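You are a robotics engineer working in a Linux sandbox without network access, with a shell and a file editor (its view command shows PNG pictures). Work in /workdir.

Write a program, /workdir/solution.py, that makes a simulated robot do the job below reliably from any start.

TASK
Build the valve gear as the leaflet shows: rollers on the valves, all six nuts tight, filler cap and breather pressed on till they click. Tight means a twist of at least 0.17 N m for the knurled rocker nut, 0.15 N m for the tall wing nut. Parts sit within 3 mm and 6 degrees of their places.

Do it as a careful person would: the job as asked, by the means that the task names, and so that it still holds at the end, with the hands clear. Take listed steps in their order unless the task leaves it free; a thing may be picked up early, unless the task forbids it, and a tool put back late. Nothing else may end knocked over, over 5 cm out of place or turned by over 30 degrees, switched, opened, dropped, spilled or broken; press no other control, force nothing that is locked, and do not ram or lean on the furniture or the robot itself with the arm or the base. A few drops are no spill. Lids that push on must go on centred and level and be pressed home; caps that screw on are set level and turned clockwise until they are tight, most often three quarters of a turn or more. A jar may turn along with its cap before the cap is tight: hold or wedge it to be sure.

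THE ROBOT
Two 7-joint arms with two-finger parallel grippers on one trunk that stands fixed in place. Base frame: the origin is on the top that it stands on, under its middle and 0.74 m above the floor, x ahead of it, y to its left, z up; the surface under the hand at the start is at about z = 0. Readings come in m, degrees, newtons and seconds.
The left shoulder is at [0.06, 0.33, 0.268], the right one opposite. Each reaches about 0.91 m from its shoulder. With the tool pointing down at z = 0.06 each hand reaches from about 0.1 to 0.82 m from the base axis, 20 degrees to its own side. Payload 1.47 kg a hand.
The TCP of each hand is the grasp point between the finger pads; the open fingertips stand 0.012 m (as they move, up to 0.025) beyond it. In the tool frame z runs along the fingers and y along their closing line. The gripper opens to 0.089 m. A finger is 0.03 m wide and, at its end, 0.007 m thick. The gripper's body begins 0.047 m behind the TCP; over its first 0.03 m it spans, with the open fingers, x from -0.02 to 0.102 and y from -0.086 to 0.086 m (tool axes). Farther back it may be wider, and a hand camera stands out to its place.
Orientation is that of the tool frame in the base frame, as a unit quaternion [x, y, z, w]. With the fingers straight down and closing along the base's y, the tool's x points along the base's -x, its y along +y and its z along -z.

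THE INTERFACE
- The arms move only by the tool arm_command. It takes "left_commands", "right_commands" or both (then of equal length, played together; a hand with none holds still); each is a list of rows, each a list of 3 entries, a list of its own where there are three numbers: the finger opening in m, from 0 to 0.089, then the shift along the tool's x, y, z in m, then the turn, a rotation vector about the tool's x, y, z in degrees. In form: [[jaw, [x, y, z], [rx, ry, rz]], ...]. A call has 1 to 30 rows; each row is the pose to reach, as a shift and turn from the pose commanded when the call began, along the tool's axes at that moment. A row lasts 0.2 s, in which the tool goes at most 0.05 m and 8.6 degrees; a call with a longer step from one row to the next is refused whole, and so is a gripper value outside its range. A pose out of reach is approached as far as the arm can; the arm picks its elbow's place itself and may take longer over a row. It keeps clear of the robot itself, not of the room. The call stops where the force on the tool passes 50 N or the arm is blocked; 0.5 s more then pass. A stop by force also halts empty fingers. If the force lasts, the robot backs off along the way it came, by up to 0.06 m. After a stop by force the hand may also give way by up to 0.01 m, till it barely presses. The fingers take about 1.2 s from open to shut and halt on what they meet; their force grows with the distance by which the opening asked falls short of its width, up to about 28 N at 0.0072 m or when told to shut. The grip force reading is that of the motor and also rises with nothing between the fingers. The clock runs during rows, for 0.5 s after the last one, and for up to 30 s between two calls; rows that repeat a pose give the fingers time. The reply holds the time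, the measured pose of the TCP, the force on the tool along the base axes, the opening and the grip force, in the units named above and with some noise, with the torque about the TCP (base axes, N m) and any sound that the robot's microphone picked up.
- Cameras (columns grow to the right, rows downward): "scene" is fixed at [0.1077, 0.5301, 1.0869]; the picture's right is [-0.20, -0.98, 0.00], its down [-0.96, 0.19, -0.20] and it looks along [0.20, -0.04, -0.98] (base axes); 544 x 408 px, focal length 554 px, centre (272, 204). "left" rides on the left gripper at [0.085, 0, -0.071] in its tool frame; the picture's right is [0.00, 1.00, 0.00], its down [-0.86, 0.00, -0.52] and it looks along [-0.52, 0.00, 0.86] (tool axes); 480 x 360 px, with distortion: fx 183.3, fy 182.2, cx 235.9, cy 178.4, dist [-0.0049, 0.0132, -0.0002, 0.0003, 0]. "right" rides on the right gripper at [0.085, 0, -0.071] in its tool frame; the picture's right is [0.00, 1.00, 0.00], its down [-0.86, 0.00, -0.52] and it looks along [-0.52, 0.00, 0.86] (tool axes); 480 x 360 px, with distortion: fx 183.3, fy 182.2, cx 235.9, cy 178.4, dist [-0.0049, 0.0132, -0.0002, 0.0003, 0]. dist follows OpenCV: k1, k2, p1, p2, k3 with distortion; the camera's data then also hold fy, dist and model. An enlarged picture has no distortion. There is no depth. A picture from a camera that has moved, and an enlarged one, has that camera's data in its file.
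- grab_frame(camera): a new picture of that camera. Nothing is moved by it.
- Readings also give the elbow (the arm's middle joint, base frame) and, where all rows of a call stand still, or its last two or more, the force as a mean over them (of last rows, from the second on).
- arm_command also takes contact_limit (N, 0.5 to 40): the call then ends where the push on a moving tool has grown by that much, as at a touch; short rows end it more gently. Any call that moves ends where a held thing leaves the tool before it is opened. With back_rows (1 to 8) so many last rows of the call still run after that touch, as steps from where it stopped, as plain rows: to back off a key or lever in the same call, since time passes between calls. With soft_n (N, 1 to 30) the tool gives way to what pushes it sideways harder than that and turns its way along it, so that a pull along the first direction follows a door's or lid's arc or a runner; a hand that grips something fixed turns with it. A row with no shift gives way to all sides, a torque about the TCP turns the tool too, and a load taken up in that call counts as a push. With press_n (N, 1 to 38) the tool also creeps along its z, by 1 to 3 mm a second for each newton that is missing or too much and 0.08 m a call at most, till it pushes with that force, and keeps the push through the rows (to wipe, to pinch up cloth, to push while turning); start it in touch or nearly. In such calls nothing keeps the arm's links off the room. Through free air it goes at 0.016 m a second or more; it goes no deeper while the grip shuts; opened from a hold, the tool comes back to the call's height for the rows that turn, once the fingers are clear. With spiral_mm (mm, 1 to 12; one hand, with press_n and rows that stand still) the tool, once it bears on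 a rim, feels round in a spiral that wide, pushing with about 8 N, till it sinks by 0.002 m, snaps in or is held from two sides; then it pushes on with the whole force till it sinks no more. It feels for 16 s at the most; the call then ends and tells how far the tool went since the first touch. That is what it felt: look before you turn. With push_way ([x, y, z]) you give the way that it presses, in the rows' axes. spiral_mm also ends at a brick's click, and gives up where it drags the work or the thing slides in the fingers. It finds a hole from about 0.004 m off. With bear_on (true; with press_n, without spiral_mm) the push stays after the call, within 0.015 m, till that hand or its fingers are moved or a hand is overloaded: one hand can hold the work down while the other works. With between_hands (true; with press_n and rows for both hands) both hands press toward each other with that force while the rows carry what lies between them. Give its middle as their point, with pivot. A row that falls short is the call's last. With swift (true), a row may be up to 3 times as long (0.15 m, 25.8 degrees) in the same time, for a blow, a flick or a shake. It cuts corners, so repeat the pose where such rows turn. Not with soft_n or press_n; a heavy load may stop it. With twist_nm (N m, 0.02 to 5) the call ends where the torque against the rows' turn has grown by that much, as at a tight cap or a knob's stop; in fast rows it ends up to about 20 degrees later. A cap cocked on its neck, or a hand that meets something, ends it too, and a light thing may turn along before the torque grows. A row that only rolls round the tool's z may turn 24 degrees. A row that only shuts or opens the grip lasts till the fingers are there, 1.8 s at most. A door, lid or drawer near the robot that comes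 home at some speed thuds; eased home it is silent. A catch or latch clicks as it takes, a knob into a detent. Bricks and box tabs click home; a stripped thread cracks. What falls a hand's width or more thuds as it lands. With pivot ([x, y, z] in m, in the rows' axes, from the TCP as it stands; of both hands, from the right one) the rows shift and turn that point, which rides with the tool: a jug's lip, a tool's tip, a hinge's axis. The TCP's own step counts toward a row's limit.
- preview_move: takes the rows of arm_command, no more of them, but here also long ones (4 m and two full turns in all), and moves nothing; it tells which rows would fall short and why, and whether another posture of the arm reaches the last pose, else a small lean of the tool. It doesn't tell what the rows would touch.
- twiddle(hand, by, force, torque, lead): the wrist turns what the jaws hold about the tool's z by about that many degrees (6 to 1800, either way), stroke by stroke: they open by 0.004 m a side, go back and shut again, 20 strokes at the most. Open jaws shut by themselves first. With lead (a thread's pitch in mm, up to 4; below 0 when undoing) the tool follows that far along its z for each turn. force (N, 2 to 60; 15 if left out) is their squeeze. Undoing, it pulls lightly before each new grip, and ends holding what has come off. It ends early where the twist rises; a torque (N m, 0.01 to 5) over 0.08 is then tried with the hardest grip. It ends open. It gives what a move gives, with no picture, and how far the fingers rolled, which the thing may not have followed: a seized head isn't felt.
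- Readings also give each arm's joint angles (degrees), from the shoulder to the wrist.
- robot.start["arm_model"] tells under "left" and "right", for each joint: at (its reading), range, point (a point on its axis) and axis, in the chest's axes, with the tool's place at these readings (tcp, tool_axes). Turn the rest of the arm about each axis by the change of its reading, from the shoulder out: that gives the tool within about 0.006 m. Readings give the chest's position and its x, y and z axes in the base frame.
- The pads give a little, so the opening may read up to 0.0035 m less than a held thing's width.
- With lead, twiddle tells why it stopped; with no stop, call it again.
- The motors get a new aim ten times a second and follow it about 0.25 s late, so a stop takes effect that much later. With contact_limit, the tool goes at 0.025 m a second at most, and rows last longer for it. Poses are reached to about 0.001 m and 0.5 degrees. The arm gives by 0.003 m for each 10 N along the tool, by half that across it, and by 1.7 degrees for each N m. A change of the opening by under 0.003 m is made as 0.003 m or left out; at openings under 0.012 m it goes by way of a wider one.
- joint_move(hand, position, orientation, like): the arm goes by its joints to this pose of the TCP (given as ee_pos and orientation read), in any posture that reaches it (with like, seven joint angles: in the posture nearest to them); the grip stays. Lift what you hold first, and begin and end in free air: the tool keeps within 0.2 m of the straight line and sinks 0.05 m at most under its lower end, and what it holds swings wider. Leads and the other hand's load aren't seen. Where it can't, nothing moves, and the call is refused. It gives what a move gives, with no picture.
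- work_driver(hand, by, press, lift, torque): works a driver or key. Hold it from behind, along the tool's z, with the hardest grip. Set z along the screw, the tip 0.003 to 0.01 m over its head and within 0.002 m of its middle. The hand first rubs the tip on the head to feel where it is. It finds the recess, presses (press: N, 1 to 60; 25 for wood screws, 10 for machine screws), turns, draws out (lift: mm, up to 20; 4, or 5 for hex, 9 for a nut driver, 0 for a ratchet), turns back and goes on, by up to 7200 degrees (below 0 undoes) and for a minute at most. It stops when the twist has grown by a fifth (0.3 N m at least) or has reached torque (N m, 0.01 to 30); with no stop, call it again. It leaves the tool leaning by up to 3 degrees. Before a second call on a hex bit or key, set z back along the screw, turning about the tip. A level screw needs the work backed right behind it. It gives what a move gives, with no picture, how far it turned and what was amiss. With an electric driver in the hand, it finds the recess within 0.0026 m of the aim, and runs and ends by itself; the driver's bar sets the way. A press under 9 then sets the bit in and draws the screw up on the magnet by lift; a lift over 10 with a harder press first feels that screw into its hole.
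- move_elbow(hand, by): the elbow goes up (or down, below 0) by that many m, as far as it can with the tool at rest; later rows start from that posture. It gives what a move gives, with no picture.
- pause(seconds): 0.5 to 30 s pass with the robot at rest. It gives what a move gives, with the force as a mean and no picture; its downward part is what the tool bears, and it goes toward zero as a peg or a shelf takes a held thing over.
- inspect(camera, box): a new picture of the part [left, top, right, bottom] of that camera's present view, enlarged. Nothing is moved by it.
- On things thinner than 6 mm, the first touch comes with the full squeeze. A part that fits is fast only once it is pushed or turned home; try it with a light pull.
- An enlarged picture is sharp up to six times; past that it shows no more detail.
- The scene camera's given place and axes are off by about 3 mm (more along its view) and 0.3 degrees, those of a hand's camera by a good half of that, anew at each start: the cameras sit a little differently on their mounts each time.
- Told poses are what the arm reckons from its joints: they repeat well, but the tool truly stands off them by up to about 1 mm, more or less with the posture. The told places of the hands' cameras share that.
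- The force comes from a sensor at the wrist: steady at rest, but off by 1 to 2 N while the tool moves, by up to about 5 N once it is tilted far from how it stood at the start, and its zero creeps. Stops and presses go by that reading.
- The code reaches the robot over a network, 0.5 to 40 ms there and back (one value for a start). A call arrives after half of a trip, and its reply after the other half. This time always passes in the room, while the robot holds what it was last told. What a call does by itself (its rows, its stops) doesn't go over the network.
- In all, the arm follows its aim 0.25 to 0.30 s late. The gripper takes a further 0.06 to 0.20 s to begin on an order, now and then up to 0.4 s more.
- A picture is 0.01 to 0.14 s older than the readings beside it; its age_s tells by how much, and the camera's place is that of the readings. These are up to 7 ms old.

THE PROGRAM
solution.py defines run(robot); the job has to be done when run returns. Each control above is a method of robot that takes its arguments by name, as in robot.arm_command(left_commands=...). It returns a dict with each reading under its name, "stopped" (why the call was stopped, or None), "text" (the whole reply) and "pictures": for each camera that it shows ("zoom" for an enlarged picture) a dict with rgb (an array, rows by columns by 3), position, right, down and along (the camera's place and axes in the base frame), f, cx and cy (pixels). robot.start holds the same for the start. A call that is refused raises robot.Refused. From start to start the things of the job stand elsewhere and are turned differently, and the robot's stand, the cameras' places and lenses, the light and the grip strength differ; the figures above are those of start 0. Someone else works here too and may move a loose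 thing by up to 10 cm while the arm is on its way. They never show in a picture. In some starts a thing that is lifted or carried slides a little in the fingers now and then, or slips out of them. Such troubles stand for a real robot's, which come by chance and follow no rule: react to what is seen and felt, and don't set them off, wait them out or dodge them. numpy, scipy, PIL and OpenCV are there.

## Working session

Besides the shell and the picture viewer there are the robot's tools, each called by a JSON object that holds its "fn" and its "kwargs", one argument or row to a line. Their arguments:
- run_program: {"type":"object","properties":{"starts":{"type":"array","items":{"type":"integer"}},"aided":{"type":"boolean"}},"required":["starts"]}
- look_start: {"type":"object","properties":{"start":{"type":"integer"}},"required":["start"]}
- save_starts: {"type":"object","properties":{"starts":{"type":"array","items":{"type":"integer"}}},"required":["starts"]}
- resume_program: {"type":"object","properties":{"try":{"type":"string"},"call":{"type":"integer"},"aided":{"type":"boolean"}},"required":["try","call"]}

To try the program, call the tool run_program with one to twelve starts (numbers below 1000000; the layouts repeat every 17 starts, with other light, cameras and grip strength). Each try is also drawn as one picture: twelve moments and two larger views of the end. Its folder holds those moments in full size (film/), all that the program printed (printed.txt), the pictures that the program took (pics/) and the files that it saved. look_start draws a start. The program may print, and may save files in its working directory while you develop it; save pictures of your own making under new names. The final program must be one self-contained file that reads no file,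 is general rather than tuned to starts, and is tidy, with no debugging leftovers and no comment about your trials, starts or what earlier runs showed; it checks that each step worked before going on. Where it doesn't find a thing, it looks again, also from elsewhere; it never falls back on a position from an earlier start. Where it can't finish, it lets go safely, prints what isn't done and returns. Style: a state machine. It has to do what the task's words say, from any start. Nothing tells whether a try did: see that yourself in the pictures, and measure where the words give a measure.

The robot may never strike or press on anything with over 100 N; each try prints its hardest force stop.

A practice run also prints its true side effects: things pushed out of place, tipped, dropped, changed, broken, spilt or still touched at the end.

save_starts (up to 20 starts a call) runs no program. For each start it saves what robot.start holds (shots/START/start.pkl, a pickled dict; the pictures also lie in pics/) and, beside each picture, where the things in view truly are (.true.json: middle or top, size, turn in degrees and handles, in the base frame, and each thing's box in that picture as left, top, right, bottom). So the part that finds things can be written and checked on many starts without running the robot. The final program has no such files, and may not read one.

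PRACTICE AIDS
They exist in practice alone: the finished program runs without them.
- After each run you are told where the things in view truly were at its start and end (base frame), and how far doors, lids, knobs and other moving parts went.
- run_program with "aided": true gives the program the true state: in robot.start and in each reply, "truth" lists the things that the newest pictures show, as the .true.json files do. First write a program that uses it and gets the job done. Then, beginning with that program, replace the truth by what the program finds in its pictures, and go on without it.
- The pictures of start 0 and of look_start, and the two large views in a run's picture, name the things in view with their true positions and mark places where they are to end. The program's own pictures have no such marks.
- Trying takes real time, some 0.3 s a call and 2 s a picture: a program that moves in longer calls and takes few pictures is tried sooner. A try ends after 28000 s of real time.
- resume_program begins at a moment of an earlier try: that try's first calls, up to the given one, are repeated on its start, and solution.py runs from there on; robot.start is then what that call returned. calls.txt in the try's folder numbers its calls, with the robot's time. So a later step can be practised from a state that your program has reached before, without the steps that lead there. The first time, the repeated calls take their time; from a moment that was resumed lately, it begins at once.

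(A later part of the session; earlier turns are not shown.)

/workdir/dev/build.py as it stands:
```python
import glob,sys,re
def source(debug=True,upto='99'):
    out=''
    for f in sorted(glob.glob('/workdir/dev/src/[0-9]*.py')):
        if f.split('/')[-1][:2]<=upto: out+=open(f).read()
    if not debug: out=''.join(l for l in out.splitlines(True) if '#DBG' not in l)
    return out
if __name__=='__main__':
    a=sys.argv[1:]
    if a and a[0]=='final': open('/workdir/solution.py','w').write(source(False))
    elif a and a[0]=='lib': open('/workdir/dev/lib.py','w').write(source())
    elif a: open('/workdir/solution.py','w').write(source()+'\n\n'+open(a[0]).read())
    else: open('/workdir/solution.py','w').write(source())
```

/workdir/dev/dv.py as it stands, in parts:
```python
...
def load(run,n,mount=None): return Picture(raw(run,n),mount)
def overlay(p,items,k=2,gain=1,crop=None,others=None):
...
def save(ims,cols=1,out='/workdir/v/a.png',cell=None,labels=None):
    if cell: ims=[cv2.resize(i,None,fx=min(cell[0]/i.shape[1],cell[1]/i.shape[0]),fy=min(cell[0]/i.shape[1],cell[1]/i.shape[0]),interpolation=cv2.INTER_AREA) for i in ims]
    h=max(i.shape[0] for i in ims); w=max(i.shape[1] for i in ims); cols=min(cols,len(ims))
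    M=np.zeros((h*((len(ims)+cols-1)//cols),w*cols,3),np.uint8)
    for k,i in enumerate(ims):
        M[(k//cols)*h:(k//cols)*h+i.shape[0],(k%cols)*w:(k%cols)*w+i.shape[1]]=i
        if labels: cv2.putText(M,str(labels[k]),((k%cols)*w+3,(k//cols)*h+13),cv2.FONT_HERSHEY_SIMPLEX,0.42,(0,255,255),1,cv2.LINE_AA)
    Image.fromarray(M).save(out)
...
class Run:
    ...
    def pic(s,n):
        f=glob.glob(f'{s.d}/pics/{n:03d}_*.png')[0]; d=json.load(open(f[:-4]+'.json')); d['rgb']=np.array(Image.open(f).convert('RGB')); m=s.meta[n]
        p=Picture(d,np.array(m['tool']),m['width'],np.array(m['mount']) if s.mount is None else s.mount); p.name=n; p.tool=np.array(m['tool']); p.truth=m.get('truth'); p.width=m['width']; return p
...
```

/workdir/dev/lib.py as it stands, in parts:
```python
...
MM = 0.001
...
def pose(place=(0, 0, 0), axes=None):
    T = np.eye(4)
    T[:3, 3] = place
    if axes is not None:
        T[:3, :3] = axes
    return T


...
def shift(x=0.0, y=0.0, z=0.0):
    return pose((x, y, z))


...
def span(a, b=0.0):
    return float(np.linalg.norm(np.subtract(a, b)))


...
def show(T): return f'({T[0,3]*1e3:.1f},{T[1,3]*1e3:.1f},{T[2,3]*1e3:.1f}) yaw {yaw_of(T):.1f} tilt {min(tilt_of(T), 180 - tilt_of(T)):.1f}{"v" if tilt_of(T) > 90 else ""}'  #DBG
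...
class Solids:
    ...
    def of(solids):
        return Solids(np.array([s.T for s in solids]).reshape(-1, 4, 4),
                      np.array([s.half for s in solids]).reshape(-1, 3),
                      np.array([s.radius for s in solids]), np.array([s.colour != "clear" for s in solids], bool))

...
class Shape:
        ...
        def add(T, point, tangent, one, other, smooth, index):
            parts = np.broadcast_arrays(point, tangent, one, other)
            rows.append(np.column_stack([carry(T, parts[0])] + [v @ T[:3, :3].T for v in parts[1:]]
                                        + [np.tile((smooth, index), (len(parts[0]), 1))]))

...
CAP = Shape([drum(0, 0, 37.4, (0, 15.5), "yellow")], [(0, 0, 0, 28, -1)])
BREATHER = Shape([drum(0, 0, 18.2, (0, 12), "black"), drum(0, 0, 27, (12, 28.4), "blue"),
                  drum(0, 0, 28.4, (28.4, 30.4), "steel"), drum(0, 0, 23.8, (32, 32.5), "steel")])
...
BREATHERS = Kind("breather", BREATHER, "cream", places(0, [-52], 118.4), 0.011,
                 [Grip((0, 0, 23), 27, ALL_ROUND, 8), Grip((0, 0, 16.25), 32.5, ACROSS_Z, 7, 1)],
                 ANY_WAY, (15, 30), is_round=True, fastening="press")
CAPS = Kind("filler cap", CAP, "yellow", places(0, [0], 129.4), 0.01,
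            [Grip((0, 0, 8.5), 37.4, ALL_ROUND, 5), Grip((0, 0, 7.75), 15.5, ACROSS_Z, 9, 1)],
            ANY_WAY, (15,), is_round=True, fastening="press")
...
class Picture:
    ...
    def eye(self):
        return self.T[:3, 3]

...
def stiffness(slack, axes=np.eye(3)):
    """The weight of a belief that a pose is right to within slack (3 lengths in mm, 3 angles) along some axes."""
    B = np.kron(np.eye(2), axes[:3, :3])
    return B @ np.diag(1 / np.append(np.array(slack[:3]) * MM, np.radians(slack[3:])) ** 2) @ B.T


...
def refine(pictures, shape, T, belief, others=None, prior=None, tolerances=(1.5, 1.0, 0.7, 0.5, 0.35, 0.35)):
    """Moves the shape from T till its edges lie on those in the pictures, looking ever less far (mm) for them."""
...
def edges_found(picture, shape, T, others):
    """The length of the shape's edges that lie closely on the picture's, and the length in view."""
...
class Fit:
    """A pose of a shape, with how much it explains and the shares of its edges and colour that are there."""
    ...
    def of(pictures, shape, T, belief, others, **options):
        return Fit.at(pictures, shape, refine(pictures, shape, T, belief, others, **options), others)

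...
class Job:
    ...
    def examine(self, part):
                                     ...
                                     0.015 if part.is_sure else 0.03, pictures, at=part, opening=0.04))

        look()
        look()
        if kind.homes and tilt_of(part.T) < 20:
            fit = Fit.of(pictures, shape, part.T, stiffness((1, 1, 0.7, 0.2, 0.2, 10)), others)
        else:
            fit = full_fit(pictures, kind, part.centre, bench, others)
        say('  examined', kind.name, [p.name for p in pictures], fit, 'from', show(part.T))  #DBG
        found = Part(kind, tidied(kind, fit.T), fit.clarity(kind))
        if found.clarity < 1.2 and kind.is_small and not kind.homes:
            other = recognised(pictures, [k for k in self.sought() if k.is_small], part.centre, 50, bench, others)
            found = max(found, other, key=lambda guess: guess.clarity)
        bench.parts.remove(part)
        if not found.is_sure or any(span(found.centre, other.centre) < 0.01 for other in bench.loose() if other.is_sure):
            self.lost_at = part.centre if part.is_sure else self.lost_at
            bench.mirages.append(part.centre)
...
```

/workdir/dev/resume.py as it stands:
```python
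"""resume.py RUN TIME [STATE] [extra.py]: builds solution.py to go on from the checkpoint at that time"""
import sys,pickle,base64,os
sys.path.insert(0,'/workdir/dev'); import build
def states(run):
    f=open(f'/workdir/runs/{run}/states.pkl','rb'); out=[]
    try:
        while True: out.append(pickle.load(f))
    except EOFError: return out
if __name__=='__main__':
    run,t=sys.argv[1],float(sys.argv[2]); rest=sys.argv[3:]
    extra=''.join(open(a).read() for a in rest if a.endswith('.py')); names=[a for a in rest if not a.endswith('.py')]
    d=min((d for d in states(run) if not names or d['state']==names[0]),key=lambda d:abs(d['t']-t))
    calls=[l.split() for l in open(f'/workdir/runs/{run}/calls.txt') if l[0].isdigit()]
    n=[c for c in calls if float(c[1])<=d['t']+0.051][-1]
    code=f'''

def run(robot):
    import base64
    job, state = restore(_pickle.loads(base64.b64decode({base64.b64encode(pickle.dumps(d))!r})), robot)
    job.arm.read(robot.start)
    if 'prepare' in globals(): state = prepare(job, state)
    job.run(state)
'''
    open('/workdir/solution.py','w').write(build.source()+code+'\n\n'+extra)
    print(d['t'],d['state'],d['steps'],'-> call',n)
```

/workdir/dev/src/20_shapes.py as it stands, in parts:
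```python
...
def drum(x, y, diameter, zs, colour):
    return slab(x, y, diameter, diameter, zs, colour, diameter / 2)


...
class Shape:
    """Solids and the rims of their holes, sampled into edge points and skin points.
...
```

```bash
cd /workdir; cat > /tmp/v.py <<'E'
from dv import *
from resume import states
r=Run('024_start52')
ims=[]
for n,kind,c in ((1191,CAPS,(289.0,393.3,142.8)),(1187,CAPS,(257.2,183.7,76.5)),(1161,BREATHERS,(449.5,293.6,54.6)),(1142,BREATHERS,(354.9,300.1,55.1))):
    p=r.pic(n); T=pose(np.array(c)*MM)
    ims+= [overlay(p,[(kind.shape,T)],k=3,crop=25)]
    a=overlay(p,[(kind.shape,T)],k=3,crop=25)
save(ims,2,cell=(700,520))
print([t for t in r.pic(1187).truth if 'cap' in t['name']])
E
./py /tmp/v.py
```

```text
[]
```

View /workdir/v/a.png

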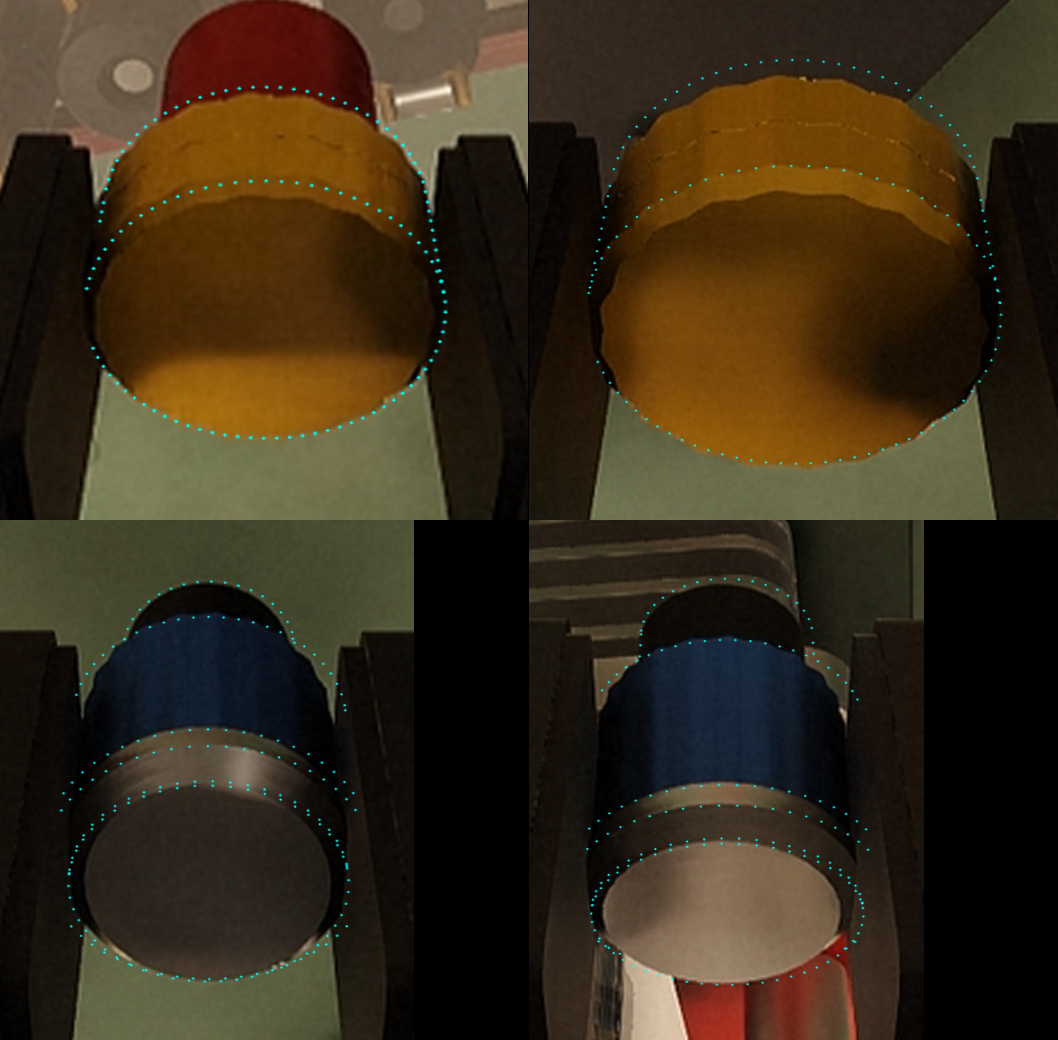

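```bash
cd /workdir; python3 - <<'E'
import json,glob,collections
c=collections.defaultdict(set)
for f in glob.glob('shots/*/pics/*.true.json'):
    d=json.load(open(f)); d=d if isinstance(d,list) else d.get('things',d)
    for t in d:
        if 'size' in t: c[t['name']].add(tuple(t['size']))
for k,v in c.items(): print(k,sorted(v)[:4])
E
grep -h -A4 -E "PICK [0-9]+ (filler cap|breather|knurled nut)" runs/024_start*/log.txt | grep -E "gripped|PICK" | awk '/PICK/{k=$5} /gripped/{print k,$2}' | sort | uniq -c | tr '\n' ';'
```

```text
pushrod [(0.008, 0.008, 0.07)]
rocker arm [(0.021, 0.061, 0.02)]
pushrod guide [(0.058, 0.016, 0.01)]
cork gasket [(0.212, 0.094, 0.004)]
clear rocker cover [(0.212, 0.094, 0.086)]
knurled rocker nut [(0.023, 0.023, 0.015)]
tall wing nut [(0.014, 0.038, 0.079)]
      1 breather 0.0245;      5 breather 0.0248;      2 breather 0.0252;      1 breather 0.0253;      1 breather 0.0292;      1 breather 0.03;      2 filler 0.0373;      1 filler 0.0374;      1 filler 0.0376;      1 filler 0.0379;      1 filler 0.0381;      2 knurled 0.022;      6 knurled 0.0223;      3 knurled 0.0224;     12 knurled 0.0227;      9 knurled 0.0228;      3 knurled 0.0229;
```

```bash
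cd /workdir; nproc; cat > /tmp/dims.py <<'E'
from dv import *
import re
from multiprocessing import Pool
name=sys.argv[1]
def make(v):
    if name=='filler cap': return Shape([drum(0,0,v[0],(0,v[1]),"yellow")],[(0,0,0,28,-1)])
    if name=='breather': return Shape([drum(0,0,v[0],(0,v[1]),"black"),drum(0,0,v[2],(v[1],v[3]),"blue"),drum(0,0,v[4],(v[3],v[5]),"steel"),drum(0,0,v[6],(v[7]-0.5,v[7]),"steel")])
    return Shape([drum(0,0,v[0],(v[1],v[2]),"black"),drum(0,0,v[3],(0,v[1]),"black")],[(0,0,v[2],v[4],1),(0,0,0,9,-1)],1.2)
v0={'filler cap':[37.4,15.5],'breather':[18.2,12,27,28.4,28.4,30.4,23.8,32.5],'knurled nut':[22,4,14.8,13.5,9.3]}[name]
sets=[]
for d in sorted(glob.glob('runs/02[24]_*')):
    r=Run(d[5:]); last=None
    for l in r.log:
        m=re.match(r'  examined '+name+r' \[(\d+), (\d+)\] <\(([^)]*)\) yaw \S+ tilt ([\d.]+) ',l)
        if m: last=([int(m.group(1)),int(m.group(2))],np.array(eval(m.group(3)))*MM,float(m.group(4)))
        m=re.match(r'  pre-grasp (\d+) <\(([^)]*)\)',l)
        if m and last and last[2]<1 and span(np.array(eval(m.group(2)))*MM,last[1])<0.003:
            c=last[1].copy(); fl=min((0,0.004,0.022),key=lambda z:abs(z-c[2])); 
            if abs(fl-c[2])<0.002: sets.append(([r.pic(n) for n in last[0]+[int(m.group(1))]],pose((c[0],c[1],fl))))
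            last=None
sets=sets[:16]; print(len(sets))
def score(v):
    s=make(v); e=0;L=0
    for ps,T in sets:
        f=refine(ps,s,T,stiffness((3,3,0.2,0.1,0.1,1)),None,tolerances=(1,.6,.4))
        for p in ps:
            a,b=edges_found(p,s,f,None); e+=a; L+=b
    return e/L
v=np.array(v0,float); best=score(v); print(v,best)
with Pool(4) as P:
  for step in (0.8,0.4,0.4,0.2):
    for i in range(len(v)):
        c=[v+np.eye(len(v))[i]*k*step for k in (-2,-1,1,2)]; s=P.map(score,c)
        if max(s)>best: best=max(s); v=c[int(np.argmax(s))]
    print(v,round(best,3),flush=True)
E
for n in "filler cap" "breather" "knurled nut"; do timeout 280 ./py /tmp/dims.py "$n" > "/tmp/dims_${n// /_}.txt" 2>&1 & done; wait; tail -n 7 /tmp/dims_*.txt; grep -n "def drum" -A8 dev/src/20_shapes.py
```

```text
2
==> /tmp/dims_breather.txt <==
8
[18.2 12.  27.  28.4 28.4 30.4 23.8 32.5] 0.7598434768878252
[18.2 10.4 27.  29.2 29.2 29.6 23.8 31.7] 0.792
[19.  10.  27.  29.6 28.8 29.2 23.8 31.7] 0.808
[19.4 10.  27.  29.6 28.8 29.2 23.8 31.7] 0.809
[19.4 10.2 27.2 29.4 29.  29.4 24.  31.7] 0.82

==> /tmp/dims_filler_cap.txt <==
6
[37.4 15.5] 0.6944985779465571
[37.4 13.9] 0.765
[37.4 13.1] 0.773
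[37.8 12.7] 0.781
[37.6 12.9] 0.786

==> /tmp/dims_knurled_nut.txt <==
16
[22.   4.  14.8 13.5  9.3] 0.7186246007603438
[22.   4.  14.8 13.5 10.1] 0.729
[21.6  3.2 15.2 13.5 10.1] 0.756
[21.6  2.8 15.2 13.5 10.1] 0.756
[21.4  2.4 15.2 13.5  9.9] 0.763
23:def drum(x, y, diameter, zs, colour):
24-    return slab(x, y, diameter, diameter, zs, colour, diameter / 2)
25-
26-
27-def moved(T, solid):
28-    return Solid(T @ solid.T, solid.half, solid.radius, solid.colour)
29-
30-
31-class Solids:
```

```bash
cd /workdir; grep -h -A4 -E "FASTEN [0-9]+ (filler cap|breather)" runs/024_start*/log.txt | grep -E "FASTEN|press|thumb|check" | cut -c1-150 | head -40; cat > /tmp/v.py <<'E'
from dv import *
import re
ims=[]
s=Shape([drum(0,0,37.6,(0,13),"yellow")],[(0,0,0,28,-1)])
r=Run('024_start52')
for l in r.log:
    m=re.match(r'  examined filler cap \[(\d+), (\d+)\] <\(([^)]*)\)',l)
    if m:
        ps=[r.pic(int(m.group(k))) for k in (1,2)]+[r.pic(1185)]; c=np.array(eval(m.group(3)))*MM; print(l)
        T=refine(ps,s,pose((c[0],c[1],0.022)),stiffness((3,3,2,0.1,0.1,1))); print(show(T))
        ims+=[overlay(p,[(s,T)],k=3,crop=25) for p in ps]
for n,c in ((1187,(257.2,183.7,76.5)),(1191,(289.0,393.3,142.8))):
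    p=r.pic(n); f=Fit.of([p],s,pose(np.array(c)*MM),stiffness((4,4,4,.2,.2,1)),None); print(f,c); ims.append(overlay(p,[(s,f.T)],k=3,crop=25))
n=max(r.meta); p=r.pic(n); f=Fit.of([p],s,shift(0.29,0.393,0.13),stiffness((.7,.7,4,.2,.2,1)),None); print(f); ims.append(overlay(p,[(s,f.T)],k=3,crop=45))
save(ims,3,cell=(450,400))
E
./py /tmp/v.py
```

```text
2527 cpu236 FASTEN 2 breather
  press 1.2 [-7.3 -0.8 15.3] 
  thumb 22 0.2 [-9.3  1.3 22.8] snap
  check [1177] <(290.3,340.2,120.0) yaw 14.6 tilt 0.4 m177 e0.81 t0.98> [ 0.6 -0.7  1.6] 0.4 
2565 cpu237 FASTEN 1 filler cap
  press -1.3 [-5.2 -0.5  8.7] snap
  check [1197] <(289.4,393.2,130.3) yaw 14.6 tilt 0.2 m177 e0.57 t0.95> [-0.4  0.3  0.8] 0.2 
1940 cpu150 FASTEN 2 breather
  press -0.2 [-9.  -0.2 14.4] snap
  check [829] <(290.5,340.3,119.6) yaw 14.1 tilt 0.0 m205 e0.84 t0.97> [ 0.8 -0.2  0.9] 0.0 
1970 cpu152 FASTEN 1 filler cap
  press 1.8 [-4.3 -1.1 13.9] 
  thumb 22 9.8 [-9.1 -2.2 22.2] 
  thumb 29 10.2 [-7.4 -1.7 26.6] 
  thumb 36 10.4 [-9.4 -2.3 36.4] 
2016 cpu155 FASTEN 1 filler cap
  press 1.2 [-5.7  3.1 12.2] 
  thumb 22 2.6 [-9.8  0.8 21.8] snap
  check [888] <(290.2,391.2,129.5) yaw 13.5 tilt 0.3 m173 e0.71 t0.94> [ 0.4 -1.3 -0.3] 0.4 
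1809 cpu126 FASTEN 2 breather
  press 1.0 [-6.4  0.2 14.5] 
  thumb 22 -0.1 [-8.4  0.6 23.4] snap
  check [822] <(239.8,289.1,119.6) yaw -15.2 tilt 0.0 m160 e0.69 t0.98> [-0.5 -1.5  1. ] 0.0 
1845 cpu127 FASTEN 1 filler cap
  press 1.0 [-4.  -3.5 15.5] snap
  check [843] <(240.1,342.8,129.0) yaw 29.3 tilt 0.9 m204 e0.70 t0.97> [-0.   0.2 -0.7] 0.9 
1832 cpu166 FASTEN 2 breather
  press 0.7 [-5.4  2.4 14.8] 
  thumb 22 -0.1 [-3.5  6.2 21.9] snap
  check [818] <(289.1,39.4,118.8) yaw 14.8 tilt 1.1 m147 e0.63 t0.96> [-0.7 -1.1  0.3] 1.1 
1870 cpu167 FASTEN 1 filler cap
  press 0.3 [-3.8  4.4 15.9] snap
  check [838] <(289.8,93.6,127.7) yaw -0.4 tilt 1.4 m209 e0.73 t0.97> [ 0.2  1.1 -1.8] 1.4 
1949 cpu141 FASTEN 2 breather
  press 1.5 [-6.8 -2.6 15.1] 
  thumb 22 -0.1 [-8.3 -3.9 22.8] snap
  check [822] <(289.2,439.1,119.6) yaw -0.1 tilt 0.4 m175 e0.79 t0.97> [-0.5 -1.1  1. ] 0.3 
1991 cpu143 FASTEN 1 filler cap
  press 0.7 [-6.5 -3.2 13.9] snap
  check [843] <(289.7,491.3,129.3) yaw 60.0 tilt 0.6 m204 e0.70 t0.97> [-0.1 -0.8 -0.2] 0.6 Traceback (most recent call last):
  File "/tmp/v.py", line 9, in <module>
    ps=[r.pic(int(m.group(k))) for k in (1,2)]+[r.pic(1185)]; c=np.array(eval(m.group(3)))*MM; print(l)
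                                                ~~~~~^^^^^^
  File "/workdir/dev/dv.py", line 39, in pic
    f=glob.glob(f'{s.d}/pics/{n:03d}_*.png')[0]; d=json.load(open(f[:-4]+'.json')); d['rgb']=np.array(Image.open(f).convert('RGB')); m=s.meta[n]
      ~~~~~~~~~~~~~~~~~~~~~~~~~~~~~~~~~~~~~~^^^
IndexError: list index out of range
```

View /workdir/v/a.png

```text
The path /workdir/v/a.png does not exist. Please provide a valid path.
```

```bash
cd /workdir; grep -E "pre-grasp" runs/024_start52/log.txt | tail -1 | cut -c1-100; N=$(grep -E "pre-grasp" runs/024_start52/log.txt | tail -1 | awk '{print $2}'); sed -i "s/r.pic(1185)/r.pic($N)/" /tmp/v.py; ./py /tmp/v.py
```

```text
  pre-grasp 1180 <(257.2,182.8,21.2) yaw -22.3 tilt 0.1 m200 e0.86 t0.96> [ 1.  -0.4  0.4]
  examined filler cap [1033, 1037] <(256.2,183.2,20.9) yaw -22.4 tilt 0.1 m407 e0.82 t0.98> from (258.1,185.0,22.9) yaw -141.3 tilt 7.4
(256.4,183.4,22.7) yaw 0.2 tilt 0.0
<(256.8,184.3,78.4) yaw 0.1 tilt 0.1 m174 e0.78 t0.86> (257.2, 183.7, 76.5)
<(289.6,393.2,145.2) yaw 0.0 tilt 0.1 m165 e0.66 t0.90> (289.0, 393.3, 142.8)
<(288.9,393.4,132.4) yaw -0.1 tilt 0.0 m207 e0.71 t0.99>
```

View /workdir/v/a.png

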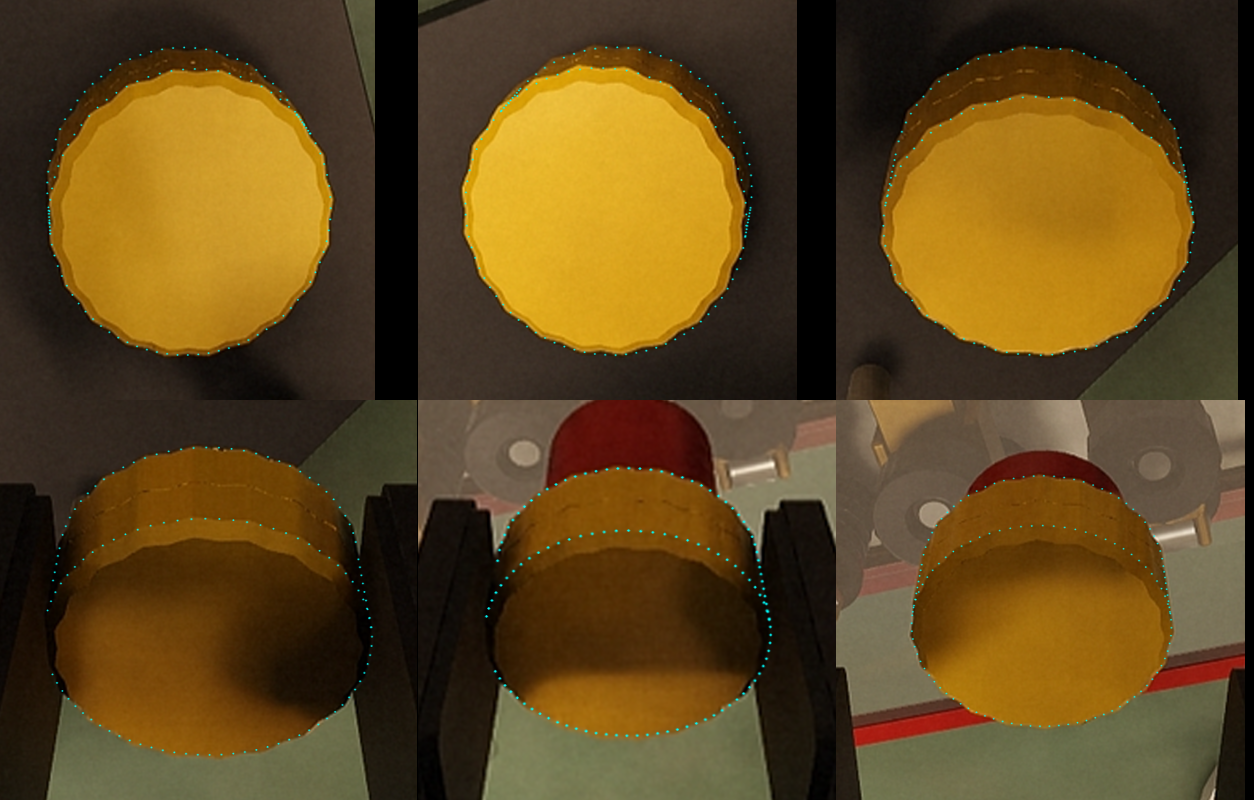

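```bash
cd /workdir; sed -i 's/return Shape(\[drum(0,0,v\[0\],(0,v\[1\]),"yellow")\],\[(0,0,0,28,-1)\])/return Shape([drum(0,0,v[0],(v[4],v[1]),"yellow"),drum(0,0,v[2],(v[3]-0.5,v[3]),"yellow")],[(0,0,0,28,-1)])/; s/\[37.4,15.5\]/[37.6,13.3,34.6,15.2,0]/; s/Pool(4)/Pool(2)/' /tmp/dims.py; timeout 400 ./py /tmp/dims.py "filler cap"
cat > /tmp/v.py <<'E'
from dv import *
import re
cap=Shape([drum(0,0,37.6,(0,13.2),"yellow"),drum(0,0,35,(14.5,15),"yellow")],[(0,0,0,28,-1)])
br=Shape([drum(0,0,19,(0,10.2),"black"),drum(0,0,27,(10.2,28.6),"blue"),drum(0,0,28.8,(28.6,29.4),"steel"),drum(0,0,24,(31.2,31.7),"steel")])
for d in sorted(glob.glob('runs/024_*')):
    r=Run(d[5:]); kind=None
    for l in r.log:
        m=re.match(r'\d+ cpu\d+ (\w+) \d+ (.*)',l)
        if m: kind=m.group(2).strip()
        if kind not in('breather','filler cap'): continue
        m=re.match(r'  (check|hold|pre-grasp) \[?(\d+)\]? <\(([^)]*)\) yaw \S+ tilt ([\d.]+) ',l)
        if m and float(m.group(4))<3:
            p=r.pic(int(m.group(2))); T=pose(np.array(eval(m.group(3)))*MM); out=[]
            for s in ((BREATHER,br) if kind=='breather' else (CAP,cap)):
                f=Fit.of([p],s,T,stiffness((4,4,4,.2,.2,1)),None); out.append(f'{((f.T-T)[:3,3]/MM).round(1)} z{f.T[2,3]/MM:.1f} e{f.edges:.2f}')
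            print(d[-2:],kind[:3],m.group(1)[:4],*out)
E
./py /tmp/v.py | sort -k2,3 -s
```

```text
6
[37.6 13.3 34.6 15.2  0. ] 0.7508899783729222
[37.6 13.3 34.6 15.2  0.8] 0.756
[37.6 13.3 34.6 15.2  0.8] 0.756
[37.6 13.3 34.6 15.2  0.8] 0.756
[37.6 13.5 34.6 15.4  0.8] 0.757
52 bre chec [-0.  -0.1  0.6] z120.6 e0.79 [-0.5  0.4  0.3] z120.3 e0.76
57 bre chec [0.2 0.  0.2] z119.8 e0.84 [-0.7  0.1 -0.1] z119.5 e0.82
62 bre chec [-0.1 -0.2  0.3] z119.9 e0.68 [ 0.3  0.6 -0. ] z119.6 e0.70
63 bre chec [ 0.  -0.   0.2] z119.0 e0.65 [ 0.5  0.8 -0.1] z118.7 e0.66
65 bre chec [-0.  -0.2  0.5] z120.1 e0.79 [-0.1  0.7  0. ] z119.6 e0.75
52 bre hold [-3.6  0.9 -2.3] z52.8 e0.63 [-3.6  0.7 -1.5] z53.6 e0.58
52 bre hold [-0.8  1.5 -1.6] z53.0 e0.57 [-1.1  2.  -1.4] z53.2 e0.58
52 bre hold [ 0.1 -0.   0.3] z134.9 e0.72 [-0.6  0.7  0.3] z134.9 e0.69
57 bre hold [-1.7 -0.  -1.7] z52.3 e0.55 [-1.9 -0.  -1.2] z52.8 e0.55
57 bre hold [ 0.4 -0.1  0.4] z135.5 e0.68 [-0.5 -0.   0.4] z135.5 e0.67
62 bre hold [-3.7  0.3 -2.8] z52.9 e0.54 [-3.9  0.3 -2. ] z53.7 e0.52
62 bre hold [ 0.3  1.6 -1.7] z53.9 e0.56 [ 0.4  2.2 -1.5] z54.1 e0.57
62 bre hold [ 0.   0.1 -0. ] z134.4 e0.68 [0.5 0.9 0. ] z134.4 e0.68
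63 bre hold [ 2.7  1.9 -3.8] z51.4 e0.54 [ 3.3  2.4 -3.7] z51.5 e0.53
63 bre hold [ 0.2  0.3 -0.5] z133.6 e0.65 [ 0.7  1.2 -0.4] z133.7 e0.67
65 bre hold [-0.   1.3 -1.2] z53.6 e0.62 [-0.1  1.9 -0.9] z53.9 e0.61
65 bre hold [-0.1 -0.2  0.3] z134.5 e0.69 [-0.1  0.7  0.3] z134.5 e0.70
52 bre pre- [0.5 0.  0.7] z1.2 e0.82 [-0.7  0.1  0.4] z0.9 e0.79
52 bre pre- [ 0.2 -0.3  0.7] z1.3 e0.88 [-0.4  0.5  0.1] z0.7 e0.87
57 bre pre- [ 0.4 -0.1  0.5] z0.7 e0.77 [-0.7 -0.  -0.1] z0.1 e0.76
62 bre pre- [0.8 0.  0.9] z1.5 e0.79 [-0.4  0.1  0.6] z1.2 e0.76
62 bre pre- [-0.1 -0.6  0.9] z1.3 e0.83 [0.  0.3 0.5] z0.9 e0.82
63 bre pre- [-0.4 -0.3  0.8] z1.1 e0.77 [0.4 0.2 0.5] z0.8 e0.77
65 bre pre- [-0.1 -0.4  0.7] z1.2 e0.82 [-0.1  0.5  0.4] z0.9 e0.81
52 fil chec [-0.7  0.2 -0.5] z129.8 e0.56 [-0.9  0.3  1.3] z131.6 e0.67
57 fil chec [-0.1  0.2  0.1] z129.6 e0.71 [ 0.1 -0.2  1.9] z131.4 e0.73
62 fil chec [ 0.  -0.8  0.6] z129.6 e0.68 [ 0.  -0.3  2.3] z131.3 e0.69
63 fil chec [-0.  -0.8  0.7] z128.4 e0.69 [ 0.  -0.6  2.7] z130.4 e0.71
65 fil chec [-0.   0.1  0.1] z129.4 e0.71 [-0.3  0.3  2.6] z131.9 e0.71
52 fil hold [-0.6  0.7 -0.7] z75.8 e0.61 [-0.9  1.2  0.7] z77.2 e0.75
52 fil hold [-2.1  0.4 -2. ] z140.8 e0.57 [-0.1  0.1  1.2] z144.0 e0.68
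57 fil hold [-2.5  1.  -2.1] z74.2 e0.56 [-1.5  0.7  0.4] z76.7 e0.69
57 fil hold [-2.4 -0.6 -2.2] z141.8 e0.58 [-0.4  0.1  1.1] z145.1 e0.68
57 fil hold [ 0.2 -2.4 -1.9] z142.5 e0.56 [ 0.1 -0.7  1.2] z145.6 e0.66
57 fil hold [ 0.1 -0.2 -0.2] z144.8 e0.67 [-0.2  1.9  3.3] z148.3 e0.52
62 fil hold [ 1.3  1.7 -1.7] z73.7 e0.57 [1.  1.  0.6] z76.0 e0.73
62 fil hold [-0.1  2.7 -2.2] z142.2 e0.52 [0.  1.8 0.4] z144.8 e0.68
63 fil hold [ 1.1  1.9 -1.9] z73.9 e0.60 [0.8 1.  0.6] z76.4 e0.72
63 fil hold [ 0.4  1.4 -1.3] z142.6 e0.60 [0.4 1.6 0.5] z144.4 e0.71
65 fil hold [ 0.  -1.4 -1.2] z75.2 e0.61 [-0.  -1.   0.9] z77.3 e0.74
65 fil hold [ 0.6 -1.  -0.9] z142.9 e0.58 [ 0.6 -1.   0.8] z144.6 e0.70
52 fil pre- [-0.1  0.1  0.1] z21.3 e0.72 [-0.5  0.6  1.4] z22.6 e0.81
57 fil pre- [-0.2  0.   0. ] z21.3 e0.69 [-0.6  0.3  1.6] z22.9 e0.78
62 fil pre- [0.1 0.  0.1] z21.5 e0.71 [-1.  -1.   3.8] z25.2 e0.46
63 fil pre- [0.2 0.2 0. ] z20.9 e0.71 [-2.2 -3.2  6.9] z27.8 e0.53
65 fil pre- [0.1 0.2 0.2] z21.5 e0.67 [ 0.  -0.5  1.5] z22.8 e0.78
```

```bash
cd /workdir; sed -i 's/^cap=.*/cap=Shape([drum(0,0,37.4,(0.5,13.6),"yellow")],[(0,0,0.5,28,-1)])/' /tmp/v.py; ./py /tmp/v.py | grep fil | sort -k2,3 -s | cut -c1-12,45-100; cat > /tmp/v2.py <<'E'
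from dv import *
r=Run('024_start59')
import re
print(glob.glob('shots/2/pics/*'))
im=np.array(Image.open('shots/2/pics/000_scene.png').convert('RGB'))
save([cv2.resize(im,None,fx=2,fy=2)])
E
./py /tmp/v2.py
```

```text
52 fil chec 0.3  0.1  1.8] z132.1 e0.71
57 fil chec 0.   0.1  1.9] z131.4 e0.81
62 fil chec 0.  -0.8  2.6] z131.6 e0.81
63 fil chec 0.1 -1.2  3. ] z130.7 e0.82
65 fil chec 0.2  0.4  2.3] z131.6 e0.84
52 fil hold .2  0.3  1.7] z78.2 e0.78
52 fil hold 0.9 -0.2  2.1] z144.9 e0.66
57 fil hold .5  0.3  1.3] z77.6 e0.73
57 fil hold .7 0.5 2.2] z146.2 e0.68
57 fil hold 0.2  0.3  2.1] z146.5 e0.73
57 fil hold 0.3  2.2  3.7] z148.7 e0.62
62 fil hold 3 0.3 1.5] z76.9 e0.76
62 fil hold 0.   0.8  1.1] z145.5 e0.69
63 fil hold 2 0.2 1.6] z77.4 e0.76
63 fil hold .1 0.7 1.3] z145.2 e0.75
65 fil hold .  -0.2  1.7] z78.1 e0.78
65 fil hold 0.1 -0.2  1.6] z145.4 e0.76
52 fil pre- .1  0.1  2. ] z23.2 e0.86
57 fil pre- .  -0.   2.1] z23.4 e0.84
62 fil pre- -0.1  2.2] z23.6 e0.85
63 fil pre- .2 1.9] z22.8 e0.86
65 fil pre- .2 2.2] z23.5 e0.81
['shots/2/pics/000_scene.png', 'shots/2/pics/000_left.json', 'shots/2/pics/000_left.png', 'shots/2/pics/000_scene.json', 'shots/2/pics/000_scene.true.json', 'shots/2/pics/000_right.true.json', 'shots/2/pics/000_right.png', 'shots/2/pics/000_left.true.json', 'shots/2/pics/000_right.json']
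```

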